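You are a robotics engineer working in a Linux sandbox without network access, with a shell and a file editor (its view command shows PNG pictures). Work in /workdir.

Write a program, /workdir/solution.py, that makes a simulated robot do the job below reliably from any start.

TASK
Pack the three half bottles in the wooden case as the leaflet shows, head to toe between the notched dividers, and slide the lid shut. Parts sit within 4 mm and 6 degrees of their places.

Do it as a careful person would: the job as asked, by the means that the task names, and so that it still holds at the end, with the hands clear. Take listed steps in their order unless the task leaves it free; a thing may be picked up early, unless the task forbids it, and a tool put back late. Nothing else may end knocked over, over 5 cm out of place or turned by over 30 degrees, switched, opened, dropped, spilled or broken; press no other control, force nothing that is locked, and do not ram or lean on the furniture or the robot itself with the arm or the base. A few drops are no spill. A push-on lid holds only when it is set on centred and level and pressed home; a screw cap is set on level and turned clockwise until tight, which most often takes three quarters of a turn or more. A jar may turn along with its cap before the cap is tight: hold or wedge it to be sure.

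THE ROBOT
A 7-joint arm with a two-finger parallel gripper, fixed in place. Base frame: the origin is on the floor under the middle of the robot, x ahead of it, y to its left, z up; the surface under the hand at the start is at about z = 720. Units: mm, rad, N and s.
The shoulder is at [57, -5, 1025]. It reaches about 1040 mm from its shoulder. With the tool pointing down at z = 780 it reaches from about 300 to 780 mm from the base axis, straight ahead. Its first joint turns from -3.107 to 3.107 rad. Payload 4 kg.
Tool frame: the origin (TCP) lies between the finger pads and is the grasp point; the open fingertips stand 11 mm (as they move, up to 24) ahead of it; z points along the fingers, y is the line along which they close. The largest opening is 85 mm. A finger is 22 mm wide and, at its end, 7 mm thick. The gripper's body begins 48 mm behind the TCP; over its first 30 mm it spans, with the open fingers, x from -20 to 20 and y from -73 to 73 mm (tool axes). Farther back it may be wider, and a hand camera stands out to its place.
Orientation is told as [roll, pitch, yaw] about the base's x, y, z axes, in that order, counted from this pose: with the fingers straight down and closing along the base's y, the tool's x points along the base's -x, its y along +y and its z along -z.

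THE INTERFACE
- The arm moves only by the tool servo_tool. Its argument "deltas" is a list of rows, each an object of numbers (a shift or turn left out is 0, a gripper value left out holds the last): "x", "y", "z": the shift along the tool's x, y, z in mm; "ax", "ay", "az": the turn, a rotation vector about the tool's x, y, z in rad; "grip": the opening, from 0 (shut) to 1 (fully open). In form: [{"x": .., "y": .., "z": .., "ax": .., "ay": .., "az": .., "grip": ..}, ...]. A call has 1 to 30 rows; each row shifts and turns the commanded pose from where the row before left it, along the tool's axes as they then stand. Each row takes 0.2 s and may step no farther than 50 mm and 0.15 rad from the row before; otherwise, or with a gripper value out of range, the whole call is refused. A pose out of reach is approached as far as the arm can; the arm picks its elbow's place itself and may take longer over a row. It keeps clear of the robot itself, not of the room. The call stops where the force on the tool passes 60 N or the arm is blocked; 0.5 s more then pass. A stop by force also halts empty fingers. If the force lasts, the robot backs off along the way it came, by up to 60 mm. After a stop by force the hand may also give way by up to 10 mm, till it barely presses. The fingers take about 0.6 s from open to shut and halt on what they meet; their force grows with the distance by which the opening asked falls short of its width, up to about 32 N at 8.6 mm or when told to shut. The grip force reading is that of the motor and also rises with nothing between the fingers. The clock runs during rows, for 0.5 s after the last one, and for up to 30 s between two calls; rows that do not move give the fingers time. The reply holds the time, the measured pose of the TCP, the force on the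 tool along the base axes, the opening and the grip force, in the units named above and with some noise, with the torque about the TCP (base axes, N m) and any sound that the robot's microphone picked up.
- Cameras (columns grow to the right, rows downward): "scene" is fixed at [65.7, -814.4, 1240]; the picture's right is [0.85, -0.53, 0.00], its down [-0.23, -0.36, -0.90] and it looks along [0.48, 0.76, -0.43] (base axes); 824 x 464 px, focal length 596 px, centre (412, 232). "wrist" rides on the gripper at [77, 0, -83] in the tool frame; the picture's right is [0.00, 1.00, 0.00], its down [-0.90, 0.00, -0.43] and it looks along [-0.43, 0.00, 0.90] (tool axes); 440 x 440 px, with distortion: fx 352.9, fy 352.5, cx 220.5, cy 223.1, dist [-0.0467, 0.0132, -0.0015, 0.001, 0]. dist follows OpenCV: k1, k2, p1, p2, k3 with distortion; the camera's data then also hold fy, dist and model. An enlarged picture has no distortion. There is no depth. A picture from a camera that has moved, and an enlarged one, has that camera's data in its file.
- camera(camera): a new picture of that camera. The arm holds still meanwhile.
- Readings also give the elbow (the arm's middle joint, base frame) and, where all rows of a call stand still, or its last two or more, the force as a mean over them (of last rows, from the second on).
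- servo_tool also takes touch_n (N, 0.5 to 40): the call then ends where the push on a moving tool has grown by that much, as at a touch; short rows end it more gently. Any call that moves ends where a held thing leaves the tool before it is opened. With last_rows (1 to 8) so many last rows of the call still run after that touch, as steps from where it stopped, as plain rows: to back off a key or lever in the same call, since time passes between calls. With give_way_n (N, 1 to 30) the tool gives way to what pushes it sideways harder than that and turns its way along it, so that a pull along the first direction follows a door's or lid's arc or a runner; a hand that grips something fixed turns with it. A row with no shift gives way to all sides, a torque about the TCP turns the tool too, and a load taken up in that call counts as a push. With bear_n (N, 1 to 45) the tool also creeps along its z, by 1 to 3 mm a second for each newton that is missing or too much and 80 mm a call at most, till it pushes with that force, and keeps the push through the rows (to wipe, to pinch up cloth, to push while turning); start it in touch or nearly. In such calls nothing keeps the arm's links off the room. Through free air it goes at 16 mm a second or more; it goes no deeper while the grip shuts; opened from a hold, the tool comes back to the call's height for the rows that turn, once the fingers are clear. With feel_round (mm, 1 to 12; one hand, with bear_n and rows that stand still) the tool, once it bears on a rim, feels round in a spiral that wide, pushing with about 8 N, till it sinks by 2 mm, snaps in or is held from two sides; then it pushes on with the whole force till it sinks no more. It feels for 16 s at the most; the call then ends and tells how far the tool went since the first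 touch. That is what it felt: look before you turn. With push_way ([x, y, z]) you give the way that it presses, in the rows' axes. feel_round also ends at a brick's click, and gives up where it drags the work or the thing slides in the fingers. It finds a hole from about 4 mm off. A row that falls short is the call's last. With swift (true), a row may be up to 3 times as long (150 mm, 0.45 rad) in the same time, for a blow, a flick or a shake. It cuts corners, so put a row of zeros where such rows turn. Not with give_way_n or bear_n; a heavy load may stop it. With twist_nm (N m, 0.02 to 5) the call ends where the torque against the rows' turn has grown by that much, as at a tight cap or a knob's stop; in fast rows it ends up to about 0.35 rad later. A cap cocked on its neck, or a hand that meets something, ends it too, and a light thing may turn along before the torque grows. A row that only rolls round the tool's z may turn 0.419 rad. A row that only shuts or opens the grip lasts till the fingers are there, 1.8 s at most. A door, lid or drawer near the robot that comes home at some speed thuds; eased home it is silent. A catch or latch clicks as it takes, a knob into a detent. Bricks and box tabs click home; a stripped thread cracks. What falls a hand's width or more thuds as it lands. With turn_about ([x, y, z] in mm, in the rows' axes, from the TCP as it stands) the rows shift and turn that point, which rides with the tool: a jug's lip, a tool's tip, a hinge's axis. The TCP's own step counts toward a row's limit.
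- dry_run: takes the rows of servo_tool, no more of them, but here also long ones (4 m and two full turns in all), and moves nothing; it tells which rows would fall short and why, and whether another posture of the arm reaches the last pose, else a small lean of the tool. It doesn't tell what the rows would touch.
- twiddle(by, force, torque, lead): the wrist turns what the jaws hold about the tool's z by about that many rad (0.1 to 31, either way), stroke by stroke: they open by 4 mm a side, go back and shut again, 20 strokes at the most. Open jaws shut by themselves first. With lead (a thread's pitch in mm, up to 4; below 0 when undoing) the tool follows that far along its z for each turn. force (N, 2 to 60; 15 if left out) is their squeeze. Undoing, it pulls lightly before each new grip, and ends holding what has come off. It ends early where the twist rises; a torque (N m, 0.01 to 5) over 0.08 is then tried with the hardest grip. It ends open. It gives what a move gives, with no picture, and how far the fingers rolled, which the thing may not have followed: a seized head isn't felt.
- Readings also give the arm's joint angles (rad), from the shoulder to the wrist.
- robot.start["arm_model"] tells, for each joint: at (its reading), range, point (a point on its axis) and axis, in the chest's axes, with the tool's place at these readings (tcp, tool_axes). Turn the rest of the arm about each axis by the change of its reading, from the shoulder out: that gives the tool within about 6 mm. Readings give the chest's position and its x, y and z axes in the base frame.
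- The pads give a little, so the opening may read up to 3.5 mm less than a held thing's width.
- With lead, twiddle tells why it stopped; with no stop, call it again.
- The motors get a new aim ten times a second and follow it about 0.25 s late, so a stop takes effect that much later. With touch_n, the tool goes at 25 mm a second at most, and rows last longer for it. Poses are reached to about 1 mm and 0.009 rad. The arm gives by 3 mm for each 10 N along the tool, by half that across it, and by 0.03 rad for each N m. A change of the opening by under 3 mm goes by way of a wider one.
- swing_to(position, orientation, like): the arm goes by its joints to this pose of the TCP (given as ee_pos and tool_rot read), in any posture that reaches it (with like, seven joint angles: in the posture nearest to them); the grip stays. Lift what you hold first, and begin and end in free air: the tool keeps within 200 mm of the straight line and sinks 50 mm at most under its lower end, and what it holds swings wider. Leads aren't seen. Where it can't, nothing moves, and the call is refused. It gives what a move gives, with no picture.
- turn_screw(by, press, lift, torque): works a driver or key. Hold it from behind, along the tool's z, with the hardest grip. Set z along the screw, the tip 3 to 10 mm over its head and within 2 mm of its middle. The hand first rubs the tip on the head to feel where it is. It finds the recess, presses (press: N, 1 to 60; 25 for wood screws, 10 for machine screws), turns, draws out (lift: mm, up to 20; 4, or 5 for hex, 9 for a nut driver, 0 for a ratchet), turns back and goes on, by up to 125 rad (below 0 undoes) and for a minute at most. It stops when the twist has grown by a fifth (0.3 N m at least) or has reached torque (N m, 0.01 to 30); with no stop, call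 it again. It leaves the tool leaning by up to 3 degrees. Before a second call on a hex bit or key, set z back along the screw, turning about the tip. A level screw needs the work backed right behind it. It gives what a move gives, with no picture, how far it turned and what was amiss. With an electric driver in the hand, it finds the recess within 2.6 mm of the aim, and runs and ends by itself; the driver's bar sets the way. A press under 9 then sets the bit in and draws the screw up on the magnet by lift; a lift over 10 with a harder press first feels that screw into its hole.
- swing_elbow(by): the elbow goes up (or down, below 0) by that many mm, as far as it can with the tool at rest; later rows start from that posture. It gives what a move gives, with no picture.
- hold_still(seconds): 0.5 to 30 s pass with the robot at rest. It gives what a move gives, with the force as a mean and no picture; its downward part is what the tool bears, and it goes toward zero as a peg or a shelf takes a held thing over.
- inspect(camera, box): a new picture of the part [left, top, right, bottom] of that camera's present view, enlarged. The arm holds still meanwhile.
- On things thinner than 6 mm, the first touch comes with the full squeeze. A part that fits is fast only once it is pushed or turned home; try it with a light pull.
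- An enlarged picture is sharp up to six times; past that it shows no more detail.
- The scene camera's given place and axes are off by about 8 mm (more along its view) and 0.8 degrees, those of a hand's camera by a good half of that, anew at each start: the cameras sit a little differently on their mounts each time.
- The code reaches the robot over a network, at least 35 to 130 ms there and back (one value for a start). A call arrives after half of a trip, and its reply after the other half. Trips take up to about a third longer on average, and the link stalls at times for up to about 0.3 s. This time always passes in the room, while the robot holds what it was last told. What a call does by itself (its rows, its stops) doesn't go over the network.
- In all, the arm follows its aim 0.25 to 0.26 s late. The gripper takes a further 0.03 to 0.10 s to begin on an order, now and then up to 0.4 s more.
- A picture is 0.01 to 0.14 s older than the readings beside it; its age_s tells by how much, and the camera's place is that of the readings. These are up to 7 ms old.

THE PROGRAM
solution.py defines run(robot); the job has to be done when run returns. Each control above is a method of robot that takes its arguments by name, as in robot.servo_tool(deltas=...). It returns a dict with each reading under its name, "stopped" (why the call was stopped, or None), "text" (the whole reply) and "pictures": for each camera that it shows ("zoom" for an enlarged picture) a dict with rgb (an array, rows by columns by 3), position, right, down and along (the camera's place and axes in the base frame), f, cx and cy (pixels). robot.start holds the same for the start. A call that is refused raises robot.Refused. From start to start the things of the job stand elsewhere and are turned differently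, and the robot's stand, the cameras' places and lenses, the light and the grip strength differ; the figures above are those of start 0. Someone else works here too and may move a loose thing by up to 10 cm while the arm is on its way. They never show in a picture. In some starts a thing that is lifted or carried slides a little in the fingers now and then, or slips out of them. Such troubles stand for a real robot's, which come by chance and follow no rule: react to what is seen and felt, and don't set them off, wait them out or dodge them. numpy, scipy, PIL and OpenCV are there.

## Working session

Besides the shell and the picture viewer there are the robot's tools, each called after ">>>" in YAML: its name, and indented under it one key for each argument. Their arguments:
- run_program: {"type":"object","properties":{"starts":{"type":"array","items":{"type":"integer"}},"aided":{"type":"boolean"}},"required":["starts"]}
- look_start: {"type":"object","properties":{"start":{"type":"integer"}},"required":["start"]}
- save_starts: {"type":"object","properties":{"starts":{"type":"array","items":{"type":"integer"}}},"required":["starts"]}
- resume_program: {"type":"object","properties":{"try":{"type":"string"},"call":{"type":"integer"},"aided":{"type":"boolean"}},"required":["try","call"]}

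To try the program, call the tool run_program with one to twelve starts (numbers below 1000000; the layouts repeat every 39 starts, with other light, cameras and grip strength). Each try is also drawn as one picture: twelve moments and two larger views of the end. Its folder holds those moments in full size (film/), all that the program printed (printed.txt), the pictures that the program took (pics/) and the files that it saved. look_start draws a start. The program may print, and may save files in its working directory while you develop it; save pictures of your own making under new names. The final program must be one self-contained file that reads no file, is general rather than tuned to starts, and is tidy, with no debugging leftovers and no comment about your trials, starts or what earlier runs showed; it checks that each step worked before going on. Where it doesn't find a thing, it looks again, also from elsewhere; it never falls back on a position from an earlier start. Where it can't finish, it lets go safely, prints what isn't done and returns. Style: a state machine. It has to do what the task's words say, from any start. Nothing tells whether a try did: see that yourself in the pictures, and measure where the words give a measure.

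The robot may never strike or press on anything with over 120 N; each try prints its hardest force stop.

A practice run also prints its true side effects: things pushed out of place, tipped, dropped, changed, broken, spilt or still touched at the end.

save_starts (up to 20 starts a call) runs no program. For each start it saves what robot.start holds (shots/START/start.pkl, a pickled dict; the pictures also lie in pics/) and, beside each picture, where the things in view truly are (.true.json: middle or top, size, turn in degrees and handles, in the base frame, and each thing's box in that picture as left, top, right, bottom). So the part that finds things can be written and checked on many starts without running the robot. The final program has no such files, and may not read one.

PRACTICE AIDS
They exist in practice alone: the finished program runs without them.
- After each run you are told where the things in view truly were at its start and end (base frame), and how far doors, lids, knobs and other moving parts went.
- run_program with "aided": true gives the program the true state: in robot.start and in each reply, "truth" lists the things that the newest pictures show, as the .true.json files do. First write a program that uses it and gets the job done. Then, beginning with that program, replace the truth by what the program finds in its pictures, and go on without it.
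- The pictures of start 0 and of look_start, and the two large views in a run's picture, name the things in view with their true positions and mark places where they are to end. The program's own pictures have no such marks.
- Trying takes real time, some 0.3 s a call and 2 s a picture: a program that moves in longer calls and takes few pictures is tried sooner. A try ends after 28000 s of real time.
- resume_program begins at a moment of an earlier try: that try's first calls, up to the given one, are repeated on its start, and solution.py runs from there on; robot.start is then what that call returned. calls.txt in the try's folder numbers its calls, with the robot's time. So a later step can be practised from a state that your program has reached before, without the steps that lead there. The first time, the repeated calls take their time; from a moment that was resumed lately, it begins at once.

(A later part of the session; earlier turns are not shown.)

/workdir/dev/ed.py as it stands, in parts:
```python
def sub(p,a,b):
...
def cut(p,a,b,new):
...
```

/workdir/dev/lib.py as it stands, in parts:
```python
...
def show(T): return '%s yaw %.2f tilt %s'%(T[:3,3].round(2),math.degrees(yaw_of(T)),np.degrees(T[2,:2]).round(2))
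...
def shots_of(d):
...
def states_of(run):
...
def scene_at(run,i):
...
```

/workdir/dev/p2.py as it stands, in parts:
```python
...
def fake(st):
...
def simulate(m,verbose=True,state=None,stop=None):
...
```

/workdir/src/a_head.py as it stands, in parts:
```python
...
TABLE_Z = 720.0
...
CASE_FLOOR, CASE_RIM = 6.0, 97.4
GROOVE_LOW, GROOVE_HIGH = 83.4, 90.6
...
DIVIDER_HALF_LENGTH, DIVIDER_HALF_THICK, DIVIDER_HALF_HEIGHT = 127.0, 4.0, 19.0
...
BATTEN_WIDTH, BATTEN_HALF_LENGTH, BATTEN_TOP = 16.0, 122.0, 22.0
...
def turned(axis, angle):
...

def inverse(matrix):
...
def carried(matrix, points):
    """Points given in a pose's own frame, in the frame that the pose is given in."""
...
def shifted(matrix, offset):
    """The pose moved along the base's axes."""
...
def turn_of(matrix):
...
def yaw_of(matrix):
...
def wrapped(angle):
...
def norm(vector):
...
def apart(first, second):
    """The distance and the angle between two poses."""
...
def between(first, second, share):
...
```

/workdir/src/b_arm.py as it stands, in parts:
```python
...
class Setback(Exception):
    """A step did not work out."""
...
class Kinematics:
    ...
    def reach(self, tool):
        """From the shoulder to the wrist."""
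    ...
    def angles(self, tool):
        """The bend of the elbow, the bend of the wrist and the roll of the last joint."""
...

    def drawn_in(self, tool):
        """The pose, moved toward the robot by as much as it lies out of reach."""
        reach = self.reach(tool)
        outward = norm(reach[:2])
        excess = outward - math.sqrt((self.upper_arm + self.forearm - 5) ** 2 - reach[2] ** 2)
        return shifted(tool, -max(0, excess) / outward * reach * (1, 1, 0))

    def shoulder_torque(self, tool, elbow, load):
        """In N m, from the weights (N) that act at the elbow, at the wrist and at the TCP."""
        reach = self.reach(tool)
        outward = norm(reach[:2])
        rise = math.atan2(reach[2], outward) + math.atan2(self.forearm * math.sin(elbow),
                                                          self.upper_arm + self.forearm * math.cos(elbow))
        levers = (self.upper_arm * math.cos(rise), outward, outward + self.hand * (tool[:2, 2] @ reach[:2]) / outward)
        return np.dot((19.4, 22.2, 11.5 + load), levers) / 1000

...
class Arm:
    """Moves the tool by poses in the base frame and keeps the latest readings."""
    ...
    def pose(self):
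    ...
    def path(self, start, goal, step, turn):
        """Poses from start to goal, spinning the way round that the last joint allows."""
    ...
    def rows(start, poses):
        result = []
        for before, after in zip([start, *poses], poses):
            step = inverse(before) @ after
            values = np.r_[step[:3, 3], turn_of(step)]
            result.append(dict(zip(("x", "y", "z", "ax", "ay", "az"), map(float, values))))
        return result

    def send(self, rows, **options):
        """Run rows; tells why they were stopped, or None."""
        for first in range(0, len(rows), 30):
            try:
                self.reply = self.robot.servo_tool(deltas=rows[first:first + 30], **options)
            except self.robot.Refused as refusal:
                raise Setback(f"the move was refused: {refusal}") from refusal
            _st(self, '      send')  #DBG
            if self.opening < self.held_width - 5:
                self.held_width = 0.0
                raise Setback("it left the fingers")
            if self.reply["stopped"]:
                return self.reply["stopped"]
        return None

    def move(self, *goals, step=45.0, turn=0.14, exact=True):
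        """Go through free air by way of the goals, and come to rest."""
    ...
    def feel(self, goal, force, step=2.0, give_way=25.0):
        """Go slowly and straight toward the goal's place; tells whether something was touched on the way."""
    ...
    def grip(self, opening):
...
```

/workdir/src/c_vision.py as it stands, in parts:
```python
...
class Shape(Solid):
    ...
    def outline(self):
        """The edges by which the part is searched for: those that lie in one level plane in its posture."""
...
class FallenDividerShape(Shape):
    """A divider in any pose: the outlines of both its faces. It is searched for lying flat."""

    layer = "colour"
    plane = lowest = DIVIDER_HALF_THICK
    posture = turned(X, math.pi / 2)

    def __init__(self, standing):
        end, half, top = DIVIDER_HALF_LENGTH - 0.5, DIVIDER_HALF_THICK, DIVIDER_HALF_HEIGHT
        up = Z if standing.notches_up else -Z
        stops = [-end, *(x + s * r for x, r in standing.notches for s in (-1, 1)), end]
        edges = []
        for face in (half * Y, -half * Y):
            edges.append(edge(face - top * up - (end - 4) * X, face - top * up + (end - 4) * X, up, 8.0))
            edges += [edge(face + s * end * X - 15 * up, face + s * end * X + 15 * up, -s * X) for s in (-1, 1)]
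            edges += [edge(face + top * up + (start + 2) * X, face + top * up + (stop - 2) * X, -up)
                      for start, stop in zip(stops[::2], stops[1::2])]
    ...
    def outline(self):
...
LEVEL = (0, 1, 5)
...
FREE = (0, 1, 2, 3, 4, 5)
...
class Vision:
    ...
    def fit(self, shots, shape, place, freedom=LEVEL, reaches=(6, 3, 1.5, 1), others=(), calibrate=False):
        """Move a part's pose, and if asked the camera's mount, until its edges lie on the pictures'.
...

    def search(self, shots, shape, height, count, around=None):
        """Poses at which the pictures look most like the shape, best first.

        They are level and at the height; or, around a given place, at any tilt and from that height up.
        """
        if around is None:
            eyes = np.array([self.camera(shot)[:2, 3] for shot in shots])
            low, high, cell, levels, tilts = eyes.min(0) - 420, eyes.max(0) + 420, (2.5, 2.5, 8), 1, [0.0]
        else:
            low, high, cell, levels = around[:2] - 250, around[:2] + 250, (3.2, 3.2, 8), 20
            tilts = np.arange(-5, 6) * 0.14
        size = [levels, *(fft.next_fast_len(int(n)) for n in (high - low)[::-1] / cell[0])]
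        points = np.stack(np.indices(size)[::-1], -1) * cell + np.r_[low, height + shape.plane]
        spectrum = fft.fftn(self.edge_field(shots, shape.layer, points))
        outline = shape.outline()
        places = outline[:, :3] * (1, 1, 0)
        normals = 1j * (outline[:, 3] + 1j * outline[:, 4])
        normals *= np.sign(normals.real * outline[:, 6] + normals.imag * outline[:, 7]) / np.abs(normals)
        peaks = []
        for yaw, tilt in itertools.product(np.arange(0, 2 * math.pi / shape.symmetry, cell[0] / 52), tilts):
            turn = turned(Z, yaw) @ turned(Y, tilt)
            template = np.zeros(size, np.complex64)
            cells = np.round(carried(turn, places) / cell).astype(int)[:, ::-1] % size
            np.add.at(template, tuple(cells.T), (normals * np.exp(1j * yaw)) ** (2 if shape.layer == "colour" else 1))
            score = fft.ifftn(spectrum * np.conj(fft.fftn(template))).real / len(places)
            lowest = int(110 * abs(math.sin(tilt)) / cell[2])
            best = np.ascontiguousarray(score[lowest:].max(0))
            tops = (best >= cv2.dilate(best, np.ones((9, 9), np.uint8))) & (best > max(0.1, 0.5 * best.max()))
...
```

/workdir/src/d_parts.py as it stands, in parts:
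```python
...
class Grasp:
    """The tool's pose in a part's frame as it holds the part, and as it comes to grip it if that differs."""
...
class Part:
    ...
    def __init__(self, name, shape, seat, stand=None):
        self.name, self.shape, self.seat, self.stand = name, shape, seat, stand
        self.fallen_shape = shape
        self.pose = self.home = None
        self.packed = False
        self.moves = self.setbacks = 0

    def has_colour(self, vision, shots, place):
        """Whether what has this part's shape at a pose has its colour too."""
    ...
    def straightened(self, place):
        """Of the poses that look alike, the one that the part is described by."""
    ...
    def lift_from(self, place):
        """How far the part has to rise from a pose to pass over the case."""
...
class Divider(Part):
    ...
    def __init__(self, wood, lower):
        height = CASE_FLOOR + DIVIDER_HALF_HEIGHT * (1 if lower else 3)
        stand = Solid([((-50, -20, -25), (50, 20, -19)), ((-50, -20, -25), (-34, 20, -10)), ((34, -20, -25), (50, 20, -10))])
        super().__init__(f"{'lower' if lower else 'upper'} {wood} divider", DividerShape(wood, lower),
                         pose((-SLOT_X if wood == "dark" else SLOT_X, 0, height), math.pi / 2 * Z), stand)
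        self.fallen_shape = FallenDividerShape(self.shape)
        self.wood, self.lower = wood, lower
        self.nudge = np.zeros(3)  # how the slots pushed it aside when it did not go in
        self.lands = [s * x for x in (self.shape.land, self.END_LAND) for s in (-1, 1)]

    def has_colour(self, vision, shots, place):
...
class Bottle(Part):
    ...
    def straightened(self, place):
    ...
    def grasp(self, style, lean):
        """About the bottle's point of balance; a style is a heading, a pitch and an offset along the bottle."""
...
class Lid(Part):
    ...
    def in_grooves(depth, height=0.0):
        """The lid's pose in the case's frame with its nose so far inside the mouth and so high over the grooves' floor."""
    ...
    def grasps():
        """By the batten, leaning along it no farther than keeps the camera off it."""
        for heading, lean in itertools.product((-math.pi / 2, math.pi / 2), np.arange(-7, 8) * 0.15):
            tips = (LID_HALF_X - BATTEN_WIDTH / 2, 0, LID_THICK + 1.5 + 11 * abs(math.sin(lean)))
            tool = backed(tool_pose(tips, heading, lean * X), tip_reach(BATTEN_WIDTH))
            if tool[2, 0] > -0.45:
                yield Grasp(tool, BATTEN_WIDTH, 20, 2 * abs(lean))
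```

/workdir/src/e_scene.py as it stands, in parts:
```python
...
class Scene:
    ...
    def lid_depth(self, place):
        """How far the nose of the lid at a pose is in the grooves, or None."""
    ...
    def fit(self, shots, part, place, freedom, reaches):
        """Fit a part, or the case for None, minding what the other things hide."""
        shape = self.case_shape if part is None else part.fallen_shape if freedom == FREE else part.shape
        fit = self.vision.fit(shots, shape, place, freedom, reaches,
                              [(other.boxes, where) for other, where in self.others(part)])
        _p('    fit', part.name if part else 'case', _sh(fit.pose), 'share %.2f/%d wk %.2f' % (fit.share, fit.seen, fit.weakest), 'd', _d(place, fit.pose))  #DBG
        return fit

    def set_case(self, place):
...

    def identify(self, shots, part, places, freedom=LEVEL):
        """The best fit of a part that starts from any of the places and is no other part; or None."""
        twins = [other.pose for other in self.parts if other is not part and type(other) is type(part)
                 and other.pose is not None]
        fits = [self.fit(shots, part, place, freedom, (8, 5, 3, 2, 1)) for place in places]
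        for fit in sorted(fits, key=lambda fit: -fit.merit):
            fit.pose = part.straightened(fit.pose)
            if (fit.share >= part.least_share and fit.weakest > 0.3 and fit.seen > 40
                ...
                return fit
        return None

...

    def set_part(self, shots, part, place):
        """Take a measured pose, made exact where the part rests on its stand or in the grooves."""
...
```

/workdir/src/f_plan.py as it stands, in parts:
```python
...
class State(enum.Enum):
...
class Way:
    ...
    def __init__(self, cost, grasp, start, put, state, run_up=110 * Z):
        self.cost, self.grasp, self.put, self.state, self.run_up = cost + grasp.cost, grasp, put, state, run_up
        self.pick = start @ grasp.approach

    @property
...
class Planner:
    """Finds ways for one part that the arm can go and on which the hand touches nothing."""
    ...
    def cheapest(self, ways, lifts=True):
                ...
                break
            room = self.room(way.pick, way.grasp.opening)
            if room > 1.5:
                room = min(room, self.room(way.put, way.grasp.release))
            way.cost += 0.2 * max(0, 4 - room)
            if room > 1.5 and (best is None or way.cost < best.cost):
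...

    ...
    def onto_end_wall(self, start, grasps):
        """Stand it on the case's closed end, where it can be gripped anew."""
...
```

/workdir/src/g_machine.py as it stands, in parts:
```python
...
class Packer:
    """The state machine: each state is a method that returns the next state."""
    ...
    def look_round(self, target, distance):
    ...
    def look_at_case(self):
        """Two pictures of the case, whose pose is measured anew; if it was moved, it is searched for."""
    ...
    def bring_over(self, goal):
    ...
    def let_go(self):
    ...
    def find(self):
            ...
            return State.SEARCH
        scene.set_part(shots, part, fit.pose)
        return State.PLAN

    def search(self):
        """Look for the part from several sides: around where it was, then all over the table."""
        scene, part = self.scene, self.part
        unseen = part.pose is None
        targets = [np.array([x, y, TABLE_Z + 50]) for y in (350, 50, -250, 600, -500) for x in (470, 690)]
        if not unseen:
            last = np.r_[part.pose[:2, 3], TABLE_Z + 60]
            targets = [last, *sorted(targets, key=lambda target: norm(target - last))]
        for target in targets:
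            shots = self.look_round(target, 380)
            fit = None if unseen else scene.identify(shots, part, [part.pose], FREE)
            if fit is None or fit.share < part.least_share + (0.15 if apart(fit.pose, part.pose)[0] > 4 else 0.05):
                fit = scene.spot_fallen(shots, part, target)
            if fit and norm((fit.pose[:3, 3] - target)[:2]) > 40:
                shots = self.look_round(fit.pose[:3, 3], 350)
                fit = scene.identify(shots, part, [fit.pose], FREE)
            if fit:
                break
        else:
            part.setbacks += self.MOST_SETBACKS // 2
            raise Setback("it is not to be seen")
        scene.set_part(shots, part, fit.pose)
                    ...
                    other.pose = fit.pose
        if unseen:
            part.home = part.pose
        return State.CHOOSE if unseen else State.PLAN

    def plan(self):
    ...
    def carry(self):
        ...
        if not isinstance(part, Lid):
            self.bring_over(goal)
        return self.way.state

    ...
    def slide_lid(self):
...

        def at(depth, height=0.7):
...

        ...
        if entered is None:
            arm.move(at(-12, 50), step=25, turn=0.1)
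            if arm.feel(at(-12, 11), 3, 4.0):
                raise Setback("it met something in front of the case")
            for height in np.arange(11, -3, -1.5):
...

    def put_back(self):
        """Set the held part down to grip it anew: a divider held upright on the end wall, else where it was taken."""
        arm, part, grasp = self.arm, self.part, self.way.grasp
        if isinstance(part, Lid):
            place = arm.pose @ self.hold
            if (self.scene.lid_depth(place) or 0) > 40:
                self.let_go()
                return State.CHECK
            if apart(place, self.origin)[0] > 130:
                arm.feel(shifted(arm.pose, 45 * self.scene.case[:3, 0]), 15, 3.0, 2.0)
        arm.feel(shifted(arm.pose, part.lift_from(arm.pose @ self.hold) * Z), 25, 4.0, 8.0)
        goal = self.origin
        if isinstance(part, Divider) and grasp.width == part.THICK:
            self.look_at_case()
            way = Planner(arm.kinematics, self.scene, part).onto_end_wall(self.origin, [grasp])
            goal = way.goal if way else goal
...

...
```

```bash
cd /workdir && cat dev/ed.py && python3 - <<'E'
exec(open('dev/ed.py').read())
sub('d_parts.py','''        """By the batten, leaning along it no farther than keeps the camera off it."""''','''        """By the batten, leaning along it; a lean that brings the camera near the batten is the last choice."""''')
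sub('d_parts.py','''            if tool[2, 0] > -0.45:
                yield Grasp(tool, BATTEN_WIDTH, 20, 2 * abs(lean))''','''            yield Grasp(tool, BATTEN_WIDTH, 20, 2 * abs(lean) + 1.5 * (tool[2, 0] < -0.45))''')
cut('b_arm.py','''    def drawn_in(self, tool):''','''    def shoulder_torque(''','''    def drawn_in(self, tool):
        """The pose, moved toward the robot until the arm is not stretched and its wrist is not overbent."""
        outward = self.reach(tool) * (1, 1, 0)
        for distance in range(0, 200, 2):
            nearer = shifted(tool, -distance * outward / norm(outward))
            elbow, wrist, _ = self.angles(nearer)
            if elbow > 0.22 and wrist < self.limits[5] - 0.09:
                break
        return nearer

''')
cut('b_arm.py','''        result = []
        for before, after in zip([start, *poses], poses):''','''    def send(''','''        """The rows that lead through the poses; a step that is too long for one row is split."""
        stops = [start]
        for goal in poses:
            distance, angle = apart(stops[-1], goal)
            count = max(1, math.ceil(max(distance / 49, angle / 0.147)))
            stops += [between(stops[-1], goal, (k + 1) / count) for k in range(count)]
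        steps = [inverse(before) @ after for before, after in zip(stops, stops[1:])]
        return [dict(zip(("x", "y", "z", "ax", "ay", "az"), map(float, (*step[:3, 3], *turn_of(step))))) for step in steps]

''')
E
cat > /tmp/v4.py <<'E'
exec(open('/workdir/dev/lib.py').read())
import time
for run,c,roll in (('019_start68',(436,-299,751),42),('019_start39',(439,-297,752),35)):
    S=shots_of(run)
    ids=[i for i,s in S.items() if s.tag.startswith('SEARCH')][:4]
    sc,part,d=scene_at(run,ids[0])
    shots=[S[i] for i in ids]
    t0=time.time()
    places=sc.vision.search(shots,part.fallen_shape,TABLE_Z+4,20,np.r_[part.pose[:2,3],780])
    t1=time.time()
    fits=[sc.fit(shots,part,p,FREE,(8,5,3,2,1)) for p in places]
    print(run,t1-t0,time.time()-t1)
    for k,f in sorted(enumerate(fits),key=lambda f:-f[1].merit)[:4]:
        print(k,show(places[k]),'->',show(f.pose),'%.2f %.2f %d'%(f.share,f.weakest,f.seen))
        for hz in (-19,0,19):
            print('    ',hz,['%.2f'%sc.fit(shots,part,f.pose@pose(hz*Z,a*X)@pose(-hz*Z),FREE,(8,5,3,2,1)).share for a in (-0.9,-0.45,0,0.45,0.9)])
E
python3 /tmp/v4.py
```

```text
def sub(p,a,b):
    p='/workdir/src/'+p;s=open(p).read();assert s.count(a)==1,(p,a,s.count(a));open(p,'w').write(s.replace(a,b))
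def cut(p,a,b,new):
    p='/workdir/src/'+p;s=open(p).read();assert s.count(a)==1,(p,a,s.count(a));i=s.index(a);j=s.index(b,i) if b else len(s);open(p,'w').write(s[:i]+new+s[j:])
019_start68 31.52006435394287 3.349738121032715
0 [ 437.29 -298.75  756.  ] yaw 91.67 tilt [ 0.  57.3] -> [ 439.75 -297.36  745.26] yaw 90.00 tilt [ 0.43 52.16] 0.61 0.42 311
     -19 ['0.40', '0.91', '0.67', '0.61', '0.55']
     0 ['0.92', '0.69', '0.67', '0.63', '0.53']
     19 ['0.42', '0.66', '0.67', '0.59', '0.35']
9 [ 440.47 -267.31  740.04] yaw 88.15 tilt [-8.   56.74] -> [ 439.88 -264.9   736.3 ] yaw 89.90 tilt [-0.24 57.29] 0.51 0.41 307
     -19 ['0.37', '0.46', '0.53', '0.51', '0.42']
     0 ['0.44', '0.52', '0.53', '0.51', '0.44']
     19 ['0.31', '0.56', '0.53', '0.52', '0.33']
18 [ 443.69 -333.95  756.  ] yaw -88.51 tilt [ 0.  57.3] -> [ 441.31 -335.26  760.31] yaw -89.92 tilt [-0.52 57.27] 0.47 0.23 429
     -19 ['0.39', '0.43', '0.46', '0.45', '0.42']
     0 ['0.37', '0.41', '0.46', '0.48', '0.33']
     19 ['0.34', '0.31', '0.46', '0.40', '0.43']
15 [ 472.47 -326.99  740.04] yaw -88.51 tilt [-8.   56.74] -> [ 473.49 -324.7   738.69] yaw -89.08 tilt [-2.94 56.48] 0.36 0.29 228
     -19 ['0.39', '0.37', '0.55', '0.53', '0.52']
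     0 ['0.41', '0.33', '0.55', '0.56', '0.50']
     19 ['0.29', '0.42', '0.55', '0.56', '0.34']
019_start39 39.57398581504822 3.1798999309539795
1 [ 441.   -296.71  756.  ] yaw -92.03 tilt [ 0.  57.3] -> [ 442.37 -296.48  753.53] yaw -89.98 tilt [-0.21 55.28] 0.62 0.23 359
     -19 ['0.42', '0.62', '0.62', '0.62', '0.63']
     0 ['0.43', '0.62', '0.62', '0.44', '0.64']
     19 ['0.38', '0.49', '0.62', '0.41', '0.46']
0 [ 441.   -296.71  748.  ] yaw 91.67 tilt [ 0.  57.3] -> [ 444.   -297.11  751.79] yaw 90.04 tilt [ 0.21 53.38] 0.48 0.31 349
     -19 ['0.54', '0.83', '0.57', '0.48', '0.52']
     0 ['0.45', '0.59', '0.57', '0.48', '0.46']
     19 ['0.35', '0.57', '0.57', '0.58', '0.49']
18 [ 473.   -319.11  740.  ] yaw 88.15 tilt [ 0.  57.3] -> [ 474.72 -319.97  739.03] yaw 87.74 tilt [-4.38 56.99] 0.34 0.27 232
     -19 ['0.27', '0.50', '0.34', '0.44', '0.43']
     0 ['0.46', '0.32', '0.34', '0.42', '0.51']
     19 ['0.37', '0.32', '0.34', '0.39', '0.45']
3 [ 437.65 -291.93  772.35] yaw 84.62 tilt [-23.36  52.32] -> [ 437.68 -292.48  771.77] yaw 85.31 tilt [-24.5   51.43] 0.38 0.25 364
     -19 ['0.39', '0.43', '0.37', '0.43', '0.46']
     0 ['0.44', '0.43', '0.37', '0.37', '0.31']
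     19 ['0.36', '0.39', '0.37', '0.29', '0.33']
```

```bash
cd /workdir && python3 - <<'E'
exec(open('dev/ed.py').read())
sub('c_vision.py','''    """A divider in any pose: the outlines of both its faces. It is searched for lying flat."""

    layer = "colour"
    plane = lowest = DIVIDER_HALF_THICK
    posture = turned(X, math.pi / 2)

    def __init__(self, standing):
''','''    """A divider in any pose: the outlines of both its faces. It is searched for tipped over by an angle."""

    layer = "colour"

    def __init__(self, standing, tipped):
        self.posture = turned(X, tipped)
        self.plane = DIVIDER_HALF_THICK * math.sin(tipped)
        self.lowest = self.plane + DIVIDER_HALF_HEIGHT * abs(math.cos(tipped))
''')
sub('c_vision.py','''    def search(self, shots, shape, height, count, around=None):
        """Poses at which the pictures look most like the shape, best first.

        They are level and at the height; or, around a given place, at any tilt and from that height up.
        """
''','''    def search(self, shots, shape, height, count, around=None, spread=math.pi):
        """Poses at which the pictures look most like the shape, best first.

        They are level and at the height; or they lie around a given pose, at any tilt, from that height up, and
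        in line with that pose to within a spread.
        """
        yaws = np.arange(0, 2 * math.pi / shape.symmetry, 0.048 if around is None else 0.06)
''')
sub('c_vision.py','''            low, high, cell, levels = around[:2] - 250, around[:2] + 250, (3.2, 3.2, 8), 20
            tilts = np.arange(-5, 6) * 0.14
''','''            low, high, cell, levels = around[:2, 3] - 250, around[:2, 3] + 250, (3.2, 3.2, 8), 20
            yaws = yaws[np.abs(wrapped(2 * (yaws - yaw_of(around)))) <= 2 * spread]
            tilts = np.arange(-5, 6) * 0.14
''')
sub('c_vision.py','''        places = outline[:, :3] * (1, 1, 0)
''','''        places = outline[:, :3] - shape.plane * Z
''')
sub('c_vision.py','''itertools.product(np.arange(0, 2 * math.pi / shape.symmetry, cell[0] / 52), tilts)''','''itertools.product(yaws, tilts)''')
sub('d_parts.py','''        self.fallen_shape = shape
''','''        self.fallen_shapes = [shape]
''')
sub('d_parts.py','''        self.fallen_shape = FallenDividerShape(self.shape)
''','''        self.fallen_shapes = [*(FallenDividerShape(self.shape, k * math.pi / 4) for k in (2, 1, 3)), self.shape]
''')
sub('e_scene.py','part.fallen_shape if freedom','part.fallen_shapes[0] if freedom')
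E
cat > /tmp/v4.py <<'E'
exec(open('/workdir/dev/lib.py').read())
import time
for run,c,roll in (('019_start68',(436,-299,751),42),('019_start39',(439,-297,752),35)):
    S=shots_of(run)
    ids=[i for i,s in S.items() if s.tag.startswith('SEARCH')][:4]
    sc,part,d=scene_at(run,ids[0])
    shots=[S[i] for i in ids]
    for sh in part.fallen_shapes:
        t0=time.time()
        places=sc.vision.search(shots,sh,TABLE_Z+sh.lowest,12,part.pose,0.4)
        t1=time.time()
        fits=[sc.fit(shots,part,p,FREE,(8,5,3,2,1)) for p in places]
        print(run,t1-t0,time.time()-t1)
        for k,f in sorted(enumerate(fits),key=lambda f:-f[1].merit)[:2]:
            print('  ',k,show(places[k]),'->',show(f.pose),'%.2f %.2f %d'%(f.share,f.weakest,f.seen))
E
python3 /tmp/v4.py
```

```text
019_start68 9.651916027069092 1.5954678058624268
   0 [ 437.29 -298.75  756.  ] yaw 89.38 tilt [ 0.  57.3] -> [ 439.78 -297.32  745.09] yaw 90.00 tilt [ 0.43 52.32] 0.61 0.44 311
   7 [ 440.48 -267.31  748.04] yaw 89.38 tilt [-8.   56.74] -> [ 440.52 -263.06  745.38] yaw 90.42 tilt [-7.72 56.63] 0.43 0.36 333
019_start68 8.83691692352295 2.6991629600524902
   0 [ 437.29 -298.75  752.26] yaw 89.38 tilt [ 0.   40.51] -> [ 438.18 -296.95  749.05] yaw 90.00 tilt [ 0.   45.81] 0.69 0.44 474
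   1 [ 434.08 -296.33  776.37] yaw 89.38 tilt [-15.83  38.94] -> [ 436.59 -297.7   761.11] yaw 90.38 tilt [-5.   37.81] 0.53 0.38 530
019_start68 12.583001136779785 2.571009635925293
   2 [ 430.89 -298.35  760.29] yaw 89.38 tilt [ 8.   40.12] -> [ 435.19 -296.77  748.39] yaw 89.65 tilt [ 4.58 46.13] 0.39 0.40 390
   0 [ 443.69 -298.75  752.26] yaw -88.42 tilt [ 0.   40.51] -> [ 441.78 -297.09  755.48] yaw -87.94 tilt [ 2.46 45.52] 0.40 0.37 451
019_start68 7.055017709732056 2.4425301551818848
   0 [ 456.49 -298.75  747.  ] yaw 89.38 tilt [0. 0.] -> [ 456.77 -295.98  744.08] yaw 89.89 tilt [-0.11 -0.66] 0.67 0.47 219
   1 [ 456.49 -231.55  747.  ] yaw 89.38 tilt [0. 0.] -> [ 456.86 -227.93  744.  ] yaw 89.84 tilt [-0.32 -0.48] 0.53 0.32 264
019_start39 13.180521488189697 2.4417924880981445
   1 [ 441.   -296.71  756.  ] yaw -91.86 tilt [ 0.  57.3] -> [ 442.38 -296.51  753.49] yaw -89.98 tilt [-0.21 55.24] 0.62 0.23 359
   0 [ 441.   -296.71  748.  ] yaw 89.38 tilt [ 0.  57.3] -> [ 443.89 -297.33  751.9 ] yaw 90.08 tilt [ 0.31 53.5 ] 0.48 0.32 349
019_start39 13.291228294372559 2.7519047260284424
   0 [ 437.8  -296.71  752.26] yaw 89.38 tilt [ 0.   40.51] -> [ 438.22 -297.25  751.94] yaw 90.04 tilt [ 0.15 32.18] 0.83 0.71 559
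   1 [ 453.8  -296.71  760.26] yaw -88.42 tilt [ 0.   40.51] -> [ 453.22 -296.25  751.11] yaw -90.03 tilt [ 0.14 32.28] 0.51 0.30 411
019_start39 14.065770149230957 2.7576253414154053
   2 [ 444.2  -296.71  752.26] yaw -91.86 tilt [ 0.   40.51] -> [ 442.39 -296.51  753.46] yaw -89.98 tilt [-0.21 55.22] 0.62 0.23 359
   0 [ 469.8  -319.11  752.26] yaw 89.38 tilt [ 0.   40.51] -> [ 471.33 -319.75  746.67] yaw 90.07 tilt [ 0.29 41.73] 0.51 0.25 487
019_start39 7.421419143676758 2.500694513320923
   0 [ 450.6  -296.71  747.  ] yaw 89.38 tilt [0. 0.] -> [ 448.04 -297.51  749.63] yaw 89.95 tilt [-0.15  5.32] 0.51 0.46 451
   4 [ 457.   -229.51  739.  ] yaw 89.38 tilt [0. 0.] -> [ 456.31 -227.06  743.73] yaw 90.01 tilt [ 0.02 -0.53] 0.51 0.26 204
```

```bash
cd /workdir && python3 - <<'E'
exec(open('dev/ed.py').read())
sub('c_vision.py','''        They are level and at the height; or they lie around a given pose, at any tilt, from that height up, and
        in line with that pose to within a spread.
''','''        They are level and at the height; or they lie around a given pose, from that height up, tilted and
        turned against that pose by no more than a spread.
''')
sub('c_vision.py','''            tilts = np.arange(-5, 6) * 0.14
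''','''            tilts = [tilt for tilt in np.arange(-5, 6) * 0.14 if abs(tilt) <= spread]
''')
cut('e_scene.py','''    def identify(self''','''    def set_part(''','''    def polished(self, shots, part, fit):
        """The best fit that is reached in small hops, since close parallel edges can hold a fit beside the truth."""
        hops = [pose(s * shift, s * turn) for shift, turn in ((4 * Y, 0 * X), (4 * Z, 0 * X), (0 * X, 0.25 * X)) for s in (-1, 1)]
        for _ in range(4):
            best = max((self.fit(shots, part, fit.pose @ hop, FREE, (3, 2, 1)) for hop in hops), key=lambda fit: fit.merit)
            if best.merit < fit.merit + 0.2:
                break
            fit = best
        return fit

    def is_possible(self, part, place):
        """Whether a part can be at a pose: it is not one of its kind, nor inside the table, the case or the lid."""
        core = carried(place, np.outer(np.linspace(-100, 100, 21), X))
        lid = self.parts[-1]
        solids = [(self.case_shape, self.case)] + [(lid.shape, lid.pose)] * (isinstance(part, Divider) and lid.pose is not None)
        twins = [other.pose for other in self.parts if other is not part and type(other) is type(part)
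                 and other.pose is not None]
        return (core[:, 2].min() > TABLE_Z - 2 and all(apart(place, twin)[0] > 12 for twin in twins)
                and all(shape.distance(carried(inverse(where), core)) > 0 for shape, where in solids))

    def identify(self, shots, part, places, freedom=LEVEL):
        """The best fit of a part that starts from any of the places; or None."""
        fits = [self.fit(shots, part, place, freedom, (8, 5, 3, 2, 1)) for place in places]
        if freedom == FREE:
            fits += [self.fit(shots, part, place, FREE, (3, 2, 1)) for place in places]
            fits = [self.polished(shots, part, fit) for fit in sorted(fits, key=lambda fit: -fit.merit)[:4]] + fits
        for fit in sorted(fits, key=lambda fit: -fit.merit):
            fit.pose = part.straightened(fit.pose)
            if (fit.share >= part.least_share and fit.weakest > 0.3 and fit.seen > 40
                    and self.is_possible(part, fit.pose) and part.has_colour(self.vision, shots, fit.pose)):
                return fit
        return None

    def spot_level(self, shots, part):
        """Search for a part that lies as it does on its stand."""
        return self.identify(shots, part, self.vision.search(shots, part.shape, part.rest_height, 6))

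    def spot_fallen(self, shots, part, around, spread):
        """Search around a pose for a part that may lie in any way."""
        count = 32 // len(part.fallen_shapes)
        return self.identify(shots, part, [place for shape in part.fallen_shapes for place in self.vision.search(
            shots, shape, TABLE_Z + shape.lowest, count, around, spread)], FREE)

''')
E
cat > /tmp/v4.py <<'E'
exec(open('/workdir/dev/lib.py').read())
import time
for run in sys.argv[1:]:
    S=shots_of(run)
    for n,_,f in states_of(run):
        if not f.endswith('_SEARCH.pkl'): continue
        ids=[i for i,s in S.items() if s.tag.startswith('SEARCH') and i>n][:4]
        sc,part,d=scene_at(run,n)
        if part.pose is None: continue
        shots=[S[i] for i in ids]
        t0=time.time()
        f=sc.spot_fallen(shots,part,part.pose,0.4)
        print(run,n,part.name,'%.0fs'%(time.time()-t0),f and (show(f.pose),'%.2f %.2f %d'%(f.share,f.weakest,f.seen)))
        if f: print('      truth',[(t['name'][:6],t['centre'],t['yaw'],t['tilt']) for t in shots[-1].truth or [] if norm(np.array(t['centre'])-f.pose[:3,3])<30])
        if run[-2:] in ('68','39','65'): break
E
python3 /tmp/v4.py 019_start68 019_start39 019_start58 019_start41 019_start59 019_start65
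```

```text
019_start68 72 lower pale divider 40s ('[ 436.2  -298.09  751.28] yaw 90.07 tilt [ 0.2  37.81]', '0.92 0.79 536')
      truth [('narrow', [436.0, -299.0, 751.0], -90.0, 42), ('narrow', [453.0, -300.0, 745.0], -90.0, 169)]
019_start39 69 lower pale divider 40s ('[ 438.22 -297.25  751.94] yaw 90.04 tilt [ 0.15 32.18]', '0.83 0.71 559')
      truth [('narrow', [439.0, -297.0, 752.0], -90.0, 35), ('narrow', [453.0, -300.0, 745.0], -90.0, 169)]
019_start58 147 red bottle 22s ('[784.39 350.59 763.23] yaw -90.11 tilt [0.09 0.  ]', '0.83 0.78 640')
      truth [('red wi', [784.0, 351.0, 763.0], -180.0, 90)]
019_start58 170 red bottle 21s ('[784.1  349.77 763.64] yaw -89.94 tilt [-0.04  0.  ]', '0.82 0.75 640')
      truth [('red wi', [784.0, 350.0, 763.0], -180.0, 90)]
019_start58 290 red bottle 23s ('[795.07 346.85 772.77] yaw -82.98 tilt [5.33 0.  ]', '0.82 0.78 640')
      truth [('red wi', [795.0, 347.0, 772.0], -174.0, 85)]
019_start58 486 upper pale divider 41s ('[ 549.98 -242.83  744.43] yaw 90.40 tilt [-0.1  -0.42]', '0.93 0.90 315')
      truth [('narrow', [550.0, -243.0, 745.0], -90.0, 180)]
019_start41 129 white bottle 24s ('[718.71 350.64 771.81] yaw 83.63 tilt [5.27 0.  ]', '0.85 0.68 640')
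      truth [('white ', [719.0, 349.0, 772.0], 12.0, 85)]
019_start41 229 white bottle 22s ('[635.72 352.48 763.59] yaw -90.05 tilt [-0.02  0.  ]', '0.84 0.65 640')
      truth [('white ', [636.0, 352.0, 763.0], 180.0, 90)]
019_start41 366 upper pale divider 35s ('[697.22 180.44 837.26] yaw 174.89 tilt [ 0.13 -0.23]', '0.93 0.91 384')
      truth [('narrow', [698.0, 179.0, 836.0], 175.0, 180)]
019_start59 391 lid 20s ('[ 678.63 -143.38  745.5 ] yaw -72.38 tilt [-0.15  0.18]', '0.99 0.98 954')
      truth [('slidin', [678.0, -143.0, 757.0], -72.0, 0)]
019_start65 166 white bottle 18s ('[609.64 402.45 763.74] yaw 89.88 tilt [0.11 0.  ]', '0.89 0.88 640')
      truth [('white ', [610.0, 402.0, 763.0], 0.0, 90)]
```

```bash
cd /workdir && python3 - <<'E'
exec(open('dev/ed.py').read())
sub('e_scene.py','''    def spot_fallen(self, shots, part, around, spread):
        """Search around a pose for a part that may lie in any way."""
''','''    def spot_fallen(self, shots, part, around=None, spread=math.pi):
        """Search for a part that lies on the table, or around a pose for one that may lie in any way."""
''')
cut('g_machine.py','''    def search(self):''','''        scene.set_part(shots, part, fit.pose)
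        for other in scene.parts:''','''    def search(self):
        """Look for the part from several sides: around where it was, then all over the table."""
        scene, part, last = self.scene, self.part, self.part.pose
        targets = [np.array([x, y, TABLE_Z + 60]) for y in (350, 50, -250, 600, -500) for x in (470, 690)]
        if last is not None:
            targets = sorted([np.r_[last[:2, 3], TABLE_Z + 60], *targets], key=lambda target: norm(target - last[:3, 3]))
        for target in targets:
            shots = self.look_round(target, 380)
            if last is not None and norm((target - last[:3, 3])[:2]) < 170:
                fit = scene.spot_near(shots, part, pose(target, yaw_of(last) * Z))
            else:
                fit = scene.spot_level(shots, part) or scene.spot_fallen(shots, part)
            if fit and norm((fit.pose[:3, 3] - target)[:2]) > 40:
                shots = self.look_round(fit.pose[:3, 3], 350)
                fit = scene.identify(shots, part, [fit.pose], FREE)
            if fit:
                break
        else:
            part.setbacks += self.MOST_SETBACKS // 2
            raise Setback("it is not to be seen")
''')
sub('g_machine.py','''        if unseen:
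            part.home = part.pose
        return State.CHOOSE if unseen else State.PLAN
''','''        if last is None:
            part.home = part.pose
        return State.CHOOSE if last is None else State.PLAN
''')
sub('e_scene.py','''    def set_part(''','''    def spot_near(self, shots, part, around):
        """Search for a part where it was, then in line with a pose nearby, then turned in any way."""
        fits = []
        for attempt in (lambda: self.identify(shots, part, [part.pose], FREE),
                        lambda: self.spot_fallen(shots, part, around, 0.4), lambda: self.spot_fallen(shots, part, around)):
            fits += filter(None, [attempt()])
            if any(fit.share > part.least_share + 0.1 for fit in fits):
                break
        return max(fits, key=lambda fit: fit.merit, default=None)

    def set_part(''')
E
cat > /tmp/v5.py <<'E'
exec(open('/workdir/dev/p2.py').read())
for run in sys.argv[1:]:
    S=shots_of(run)
    for n,_,f in states_of(run):
        if not f.endswith('_SEARCH.pkl'): continue
        ids=[i for i,s in S.items() if s.tag.startswith('SEARCH') and i>n][:4]
        sc,part,d=scene_at(run,n)
        shots=[S[i] for i in ids]
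        f=sc.spot_near(shots,part,part.pose)
        sc.set_part(shots,part,f.pose)
        o=sc.parts[6];f=sc.identify(shots,o,[o.pose],FREE);print(f and (show(f.pose),f.share))
        if f: o.pose=f.pose
        m=fake(0);m.scene=sc
        print(simulate(m,True,stop=part))
        break
E
python3 /tmp/v5.py 019_start68 019_start39
```

```text
('[ 453.65 -299.31  745.95] yaw 90.01 tilt [0.16 8.39]', np.float64(0.7082405345211581))
  lower pale divider   SET_ASIDE    cost 1.79 g [-115.   20.    0.] z [ 0.75  0.   -0.66] [ 0. -0. -1.] m 0.57 0.61 to [635.  95. 822.] yaw -43 roll 0.00 2.1s
  lower pale divider   SET_ASIDE    cost 1.32 g [-31.   0.  24.] z [0.15 0.99 0.  ] [ 0.02 -0.56 -0.83] m 0.28 0.59 to [687.  18. 837.] yaw 92 roll 0.00 0.3s
  lower pale divider   SLOT_DIVIDER cost 0.82 g [39. -0. 29.] z [-0.01  0.25 -0.97] [ 0.01 -0.25 -0.97] m 0.71 0.39 to [477.  11. 745.] yaw -88 roll 0.00 0.1s
low* low* lp0 | CHOOSE 3s
None
  lower pale divider   SET_ASIDE    cost 1.74 g [-115.   20.    0.] z [ 0.83  0.   -0.56] [ 0. -0. -1.] m 0.56 0.66 to [649.  81. 822.] yaw -47 roll 0.00 1.9s
  lower pale divider   SET_ASIDE    cost 1.26 g [-31.   0.  24.] z [0.22 0.97 0.  ] [-0.02 -0.56 -0.83] m 0.30 0.53 to [694.  -0. 837.] yaw 88 roll 0.00 0.4s
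  lower pale divider   SLOT_DIVIDER cost 0.82 g [39. -0. 29.] z [ 0.01  0.25 -0.97] [-0.01 -0.25 -0.97] m 0.70 0.42 to [485.   8. 746.] yaw -92 roll 0.00 0.1s
low* low* lp0 | CHOOSE 2s
```

```bash
cd /workdir && python3 - <<'E'
exec(open('dev/ed.py').read())
sub('f_plan.py','''            room = self.room(way.pick, way.grasp.opening)
            if room > 1.5:
                room = min(room, self.room(way.put, way.grasp.release))
''','''            room = self.room(way.pick, way.grasp.opening)
            if room > 1.5:
                room = min(room, self.room(way.put, way.grasp.release), self.room(way.grip, way.grasp.width) + 1)
''')
sub('f_plan.py','''        self.pick = start @ grasp.approach
''','''        self.pick, self.grip = start @ grasp.approach, start @ grasp.tool
''')
E
cat > /tmp/v6.py <<'E'
exec(open('/workdir/dev/p2.py').read())
for c,roll in (((436.2,-298.1,751.3),41.5),((438.2,-297.3,751.9),34.2)):
  for upd in (0,1):
    m=fake(0);sc=m.scene;sc.parts[0].packed=True;sc.set_case(sc.case)
    print(show(sc.parts[6].pose))
    part=sc.parts[1];part.pose=pose(c,np.radians(roll)*Y)@turned(Z,math.pi/2)
    if upd: sc.parts[6].pose=pose((453.3,-300,745.5),np.radians(10)*Y)@turned(Z,math.pi/2)
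    print(simulate(m,True,stop=part))
E
python3 /tmp/v6.py
```

```text
[ 450. -300.  745.] yaw -90.00 tilt [0. 0.]
NONE(lower pale divider) | PLAN 0s
[ 450. -300.  745.] yaw -90.00 tilt [0. 0.]
  lower pale divider   SET_ASIDE    cost 1.74 g [-115.   20.    0.] z [ 0.75  0.   -0.66] [ 0. -0. -1.] m 0.57 0.65 to [649.  81. 821.] yaw -47 roll 0.00 3.3s
  lower pale divider   SET_ASIDE    cost 1.27 g [-31.   0.  24.] z [0.22 0.98 0.  ] [-0.02 -0.56 -0.83] m 0.30 0.54 to [695.   0. 836.] yaw 88 roll 0.00 0.2s
  lower pale divider   SLOT_DIVIDER cost 0.82 g [39. -0. 29.] z [ 0.01  0.25 -0.97] [-0.01 -0.25 -0.97] m 0.70 0.42 to [485.   8. 745.] yaw -92 roll 0.00 0.1s
low* low* lp0 | CHOOSE 4s
[ 450. -300.  745.] yaw -90.00 tilt [0. 0.]
  lower pale divider   SET_ASIDE    cost 1.74 g [-115.   20.    0.] z [ 0.83  0.   -0.56] [ 0. -0. -1.] m 0.56 0.65 to [649.  81. 821.] yaw -47 roll 0.00 3.2s
  lower pale divider   SET_ASIDE    cost 1.27 g [-31.   0.  24.] z [0.22 0.98 0.  ] [-0.02 -0.56 -0.83] m 0.30 0.54 to [695.   0. 836.] yaw 88 roll 0.00 0.2s
  lower pale divider   SLOT_DIVIDER cost 0.82 g [39. -0. 29.] z [ 0.01  0.25 -0.97] [-0.01 -0.25 -0.97] m 0.70 0.42 to [485.   8. 745.] yaw -92 roll 0.00 0.1s
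low* low* lp0 | CHOOSE 4s
[ 450. -300.  745.] yaw -90.00 tilt [0. 0.]
  lower pale divider   SET_ASIDE    cost 1.74 g [-115.   20.    0.] z [ 0.83  0.   -0.56] [ 0. -0. -1.] m 0.56 0.65 to [649.  81. 821.] yaw -47 roll 0.00 3.2s
  lower pale divider   SET_ASIDE    cost 1.27 g [-31.   0.  24.] z [0.22 0.98 0.  ] [-0.02 -0.56 -0.83] m 0.30 0.54 to [695.   0. 836.] yaw 88 roll 0.00 0.2s
  lower pale divider   SLOT_DIVIDER cost 0.82 g [39. -0. 29.] z [ 0.01  0.25 -0.97] [-0.01 -0.25 -0.97] m 0.70 0.42 to [485.   8. 745.] yaw -92 roll 0.00 0.1s
low* low* lp0 | CHOOSE 4s
```

```bash
cd /workdir && python3 - <<'E'
exec(open('dev/ed.py').read())
sub('g_machine.py','''            arm.move(at(-12, 50), step=25, turn=0.1)
            if arm.feel(at(-12, 11), 3, 4.0):
''','''            arm.move(at(-12, CASE_RIM - GROOVE_LOW + lid.droop), step=25, turn=0.1)
            if arm.opening > arm.held_width + 0.3:
                raise Setback("it hangs askew")
            arm.move(at(-12, 50), step=15)
            if arm.feel(at(-12, 11), 3, 4.0):
''')
cut('g_machine.py','''    def put_back(self):''','''        self.bring_over(goal)
        try:''','''    def put_back(self):
        """Set the held part down to grip it anew: the lid or an upright divider on the case, else where it was taken."""
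        arm, scene, part, grasp = self.arm, self.scene, self.part, self.way.grasp
        if isinstance(part, Lid) and scene.lid_depth(arm.pose @ self.hold):
            self.let_go()
            return State.CHECK
        arm.feel(shifted(arm.pose, part.lift_from(arm.pose @ self.hold) * Z), 25, 4.0, 8.0)
        goal = self.origin
        if isinstance(part, Lid):
            goal = scene.case @ pose((30, 0, CASE_RIM))
        elif isinstance(part, Divider) and grasp.width == part.THICK:
            self.look_at_case()
            way = Planner(arm.kinematics, scene, part).onto_end_wall(self.origin, [grasp])
            goal = way.goal if way else goal
''')
E
grep -h "PICK lid\|SLIDE_LID lid" -A0 runs/019_start4[1-9]/dbg.txt | head -3; for r in runs/018* runs/019*; do awk '/== CARRY lid/{f=1} f&&/send/{for(i=1;i<=NF;i++) if($i=="w") printf "%s ", $(i+1); n++} n>=7{print FILENAME; exit}' $r/dbg.txt; done; grep -h "entered at" runs/018*/dbg.txt runs/019*/dbg.txt | tr '\n' ' '
cat > /tmp/v7.py <<'E'
exec(open('/workdir/dev/p2.py').read())
# path feasibility
def check(m,w,p):
    K=m.arm.kinematics;A=Arm.__new__(Arm);A.kinematics=K
    hold=inverse(w.grasp.tool)
    up=K.drawn_in(shifted(w.grip,p.lift_from(w.grip@hold)*Z))
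    if isinstance(p,Lid): goal=m.scene.case@p.in_grooves(-12,89)@w.grasp.tool
    else: goal=K.drawn_in(shifted(w.put,p.lift_from(w.goal)*Z))
    A.reply={'joint angles':[0]*6+[K.angles(up)[2]]}
    ps=A.path(up,goal,30,0.12)
    a=np.array([K.angles(q) for q in ps]);tq=max(K.shoulder_torque(q,e,p.weight) for q,e in zip(ps,a[:,0]))
    K2=K.drawn_in;K.drawn_in=lambda t:t;raw=A.path(up,goal,30,0.12);K.drawn_in=K2
    dr=max(apart(x,y)[0] for x,y in zip(ps,raw))
    bad=a[:,0].max()>K.limits[3]-0.03 or a[:,1].max()>K.limits[5]-0.05 or np.abs(a[:,2]).max()>2.95 or dr>40 or tq>38 or a[:,1].min()<0.1
    if bad: print('   ',p.name,w.state.name,'elbow %.2f..%.2f wrist %.2f..%.2f roll %.2f drawn %.0f tq %.1f'%(a[:,0].min(),a[:,0].max(),a[:,1].min(),a[:,1].max(),np.abs(a[:,2]).max(),dr,tq))
old=Packer.plan
def plan(m):
    s=old(m)
    if s is State.PICK and m.way.state is not State.ROLL_BOTTLE: check(m,m.way,m.part)
    return s
Packer.plan=plan
for st in map(int,sys.argv[1:]): print(st,simulate(fake(st),False),flush=True)
E
(python3 /tmp/v7.py $(seq 0 19) > /tmp/o1.txt 2>&1 &) ; timeout 570 python3 /tmp/v7.py $(seq 20 38) > /tmp/o2.txt 2>&1; cat /tmp/o1.txt /tmp/o2.txt | cut -c1-150
```

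```text
== PICK lid call 415 t 895.9 real 1300 cpu 152
--
== SLIDE_LID lid call 424 t 910.7 real 1315 cpu 152
16.0 16.0 16.0 16.0 16.0 16.0 16.0 runs/018_start78/dbg.txt
15.8 15.8 15.8 15.8 15.8 15.8 15.8 runs/018_start79/dbg.txt
16.0 16.0 16.0 16.0 16.0 16.0 16.0 runs/018_start80/dbg.txt
16.1 16.1 16.1 16.1 16.1 16.1 16.1 runs/019_start41/dbg.txt
15.8 15.8 15.8 15.8 15.8 15.8 15.8 runs/019_start42/dbg.txt
16.1 16.1 16.1 16.1 16.1 16.1 16.1 runs/019_start44/dbg.txt
16.1 16.1 16.1 16.1 16.1 16.1 16.1 runs/019_start47/dbg.txt
15.8 15.8 15.8 15.8 15.8 15.8 15.8 runs/019_start49/dbg.txt
16.1 16.1 16.1 16.1 16.1 16.1 16.1 runs/019_start51/dbg.txt
16.2 16.2 16.2 16.2 16.2 16.2 16.2 runs/019_start58/dbg.txt
15.9 15.9 15.9 15.9 15.9 15.9 15.9 runs/019_start59/dbg.txt
15.9 15.9 16.3 16.3 16.3 16.3 16.3 runs/019_start65/dbg.txt
16.0 16.0 16.0 16.0 16.0 16.0 16.0 runs/019_start85/dbg.txt
    entered at 3.5     entered at 5.0     entered at 5.0     entered at 6.5     entered at 8.0     entered at 5.0     entered at 5.0     entered at 6.5     entered at 5.0     entered at 5.0     entered at 5.0     entered at 8.0 0 ld12 lp0 ros red~(0.10) red~(0.20) red~(0.30) red~(0.40) red whi ud0 up0 lid | FINISH 40s
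1 ld12 lp0 ros whi* red~(0.60) red whi ud0 up0 lid | FINISH 35s
    white bottle SET_ASIDE elbow 0.22..0.77 wrist 1.19..1.95 roll 2.08 drawn 100 tq 36.4
2 ld12 lp0 ros whi*(0.20) red~(0.20) red~(0.40) red~(0.60) red~(0.80) red~(1.00) red whi ud0 up0 lid | FINISH 34s
    white bottle SET_ASIDE elbow 0.24..1.26 wrist 0.85..1.95 roll 2.07 drawn 52 tq 35.1
3 ld12 lp0 ros whi* red~(0.60) red whi ud0 up0 lid | FINISH 26s
    white bottle SET_ASIDE elbow 0.22..0.81 wrist 1.26..1.95 roll 2.10 drawn 138 tq 36.1
4 ld12 lp0 ros whi*(0.20) red~(0.30) red~(0.60) red~(0.90) red whi ud0 up0 lid | FINISH 21s
    white bottle SET_ASIDE elbow 0.22..0.70 wrist 1.34..1.93 roll 2.04 drawn 60 tq 35.9
5 ld12 lp0 ros whi* red~(0.30) red~(0.60) red~(0.90) red whi ud0 up0 lid | FINISH 22s
    white bottle SET_ASIDE elbow 0.23..0.92 wrist 1.22..1.95 roll 2.05 drawn 108 tq 35.6
6 ld12 lp0 ros whi* red~(0.45) red~(0.90) red whi ud0 up0 lid | FINISH 23s
7 ld12 lp0 ros red~(0.10) red~(0.20) red~(0.30) red~(0.40) red whi ud0 up0 lid | FINISH 64s
    white bottle SET_ASIDE elbow 0.22..0.78 wrist 1.30..1.94 roll 2.01 drawn 50 tq 35.7
8 ld12 lp0 ros whi* red~(0.45) red~(0.90) red whi ud0 up0 lid | FINISH 31s
9 ld12 lp0 ros red~(0.10) red~(0.20) red~(0.30) red~(0.40) red whi ud0 up0 lid | FINISH 62s
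    white bottle SET_ASIDE elbow 0.22..0.89 wrist 1.02..1.81 roll 2.31 drawn 52 tq 36.5
10 ld12 lp0 ros whi*(0.40) red~(0.30) red~(0.60) red~(0.90) red~(1.10) red whi ud0 up0 lid | FINISH 23s
    white bottle SET_ASIDE elbow 0.22..1.27 wrist 0.85..1.95 roll 2.07 drawn 52 tq 35.1
11 ld12 lp0 ros whi* red~(0.60) red whi ud0 up0 lid | FINISH 32s
12 ld12 lp0 ros red~(0.10) red~(0.20) red whi ud0 up0 lid | FINISH 37s
    white bottle SET_ASIDE elbow 0.25..1.28 wrist 0.85..1.95 roll 2.06 drawn 48 tq 35.1
13 ld12 lp0 ros whi* red~(0.60) red whi ud0 up0 lid | FINISH 37s
14 ld12 lp0 ros whi* red~(0.60) red whi ud0 up0 lid | FINISH 36s
    white bottle SET_ASIDE elbow 0.22..0.80 wrist 1.26..1.95 roll 2.11 drawn 138 tq 36.2
15 ld12 lp0 ros whi*(0.20) red~(0.30) red~(0.60) red~(0.90) red whi ud0 up0 lid | FINISH 29s
    white bottle SET_ASIDE elbow 0.22..0.90 wrist 1.01..1.81 roll 2.31 drawn 52 tq 36.5
20 ld12 lp0 ros whi*(0.40) red~(0.30) red~(0.60) red~(0.90) red whi ud0 up0 lid | FINISH 23s
    white bottle SET_ASIDE elbow 0.23..1.01 wrist 1.20..1.95 roll 2.15 drawn 132 tq 35.5
21 ld12 lp0 ros whi* red~(0.45) red~(0.85) red whi ud0 up0 lid | FINISH 29s
    white bottle SET_ASIDE elbow 0.23..0.77 wrist 1.33..1.95 roll 2.16 drawn 132 tq 35.9
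22 ld12 lp0 ros whi*(0.20) red~(0.45) red~(0.90) red whi ud0 up0 lid | FINISH 31s
    white bottle SET_ASIDE elbow 0.24..1.27 wrist 0.85..1.95 roll 2.07 drawn 52 tq 35.1
23 ld12 lp0 ros whi* red~(0.60) red whi ud0 up0 lid | FINISH 31s
    white bottle SET_ASIDE elbow 0.23..0.80 wrist 1.26..1.95 roll 2.11 drawn 140 tq 36.2
24 ld12 lp0 ros whi*(0.20) red~(0.30) red~(0.60) red~(0.90) red whi ud0 up0 lid | FINISH 23s
    white bottle SET_ASIDE elbow 0.23..0.79 wrist 1.26..1.95 roll 2.11 drawn 140 tq 36.1
25 ld12 lp0 ros whi*(0.20) red~(0.30) red~(0.60) red~(0.90) red whi ud0 up0 lid | FINISH 21s
    white bottle SET_ASIDE elbow 0.25..1.00 wrist 1.20..1.95 roll 2.16 drawn 134 tq 35.4
    red bottle SEAT_BOTTLE elbow 0.23..1.63 wrist 0.79..1.95 roll 1.96 drawn 42 tq 36.4
26 ld12 lp0 ros whi* red~(0.45) red whi ud0 up0 lid | FINISH 20s
    white bottle SET_ASIDE elbow 0.22..1.01 wrist 1.07..1.94 roll 2.26 drawn 52 tq 35.8
27 ld12 lp0 ros whi*(0.20) red~(0.45) red~(0.90) red whi ud0 up0 lid | FINISH 22s
    white bottle SET_ASIDE elbow 0.22..0.74 wrist 1.32..1.94 roll 2.03 drawn 54 tq 35.9
28 ld12 lp0 ros whi* red~(0.45) red~(0.90) red whi ud0 up0 lid | FINISH 30s
29 ld12 lp0 ros red~(0.10) red~(0.20) red~(0.30) red~(0.40) red whi ud0 up0 lid | FINISH 45s
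    white bottle SET_ASIDE elbow 0.24..1.28 wrist 0.85..1.95 roll 2.07 drawn 50 tq 35.1
30 ld12 lp0 ros whi* red~(0.60) red whi ud0 up0 lid | FINISH 34s
    white bottle SET_ASIDE elbow 0.24..1.27 wrist 0.85..1.95 roll 2.07 drawn 50 tq 35.1
31 ld12 lp0 ros whi* red~(0.60) red whi ud0 up0 lid | FINISH 35s
    white bottle SET_ASIDE elbow 0.22..0.71 wrist 1.34..1.94 roll 2.04 drawn 60 tq 35.8
32 ld12 lp0 ros whi* red~(0.30) red~(0.60) red~(0.90) red whi ud0 up0 lid | FINISH 26s
    white bottle SET_ASIDE elbow 0.22..0.84 wrist 1.24..1.95 roll 2.09 drawn 134 tq 36.0
33 ld12 lp0 ros whi*(0.20) red~(0.30) red~(0.60) red~(0.90) red whi ud0 up0 lid | FINISH 31s
34 ld12 lp0 ros red~(0.10) red~(0.20) red~(0.30) red~(0.40) red whi ud0 up0 lid | FINISH 58s
    white bottle SET_ASIDE elbow 0.22..0.89 wrist 1.24..1.95 roll 2.06 drawn 112 tq 35.6
35 ld12 lp0 ros whi* red~(0.45) red~(0.90) red whi ud0 up0 lid | FINISH 35s
    white bottle SET_ASIDE elbow 0.23..0.76 wrist 1.34..1.95 roll 2.16 drawn 134 tq 35.9
36 ld12 lp0 ros whi*(0.20) red~(0.45) red~(0.90) red whi ud0 up0 lid | FINISH 30s
    white bottle SET_ASIDE elbow 0.22..0.92 wrist 1.00..1.81 roll 2.31 drawn 48 tq 36.5
37 ld12 lp0 ros whi*(0.40) red~(0.30) red~(0.60) red~(0.90) red whi ud0 up0 lid | FINISH 26s
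```

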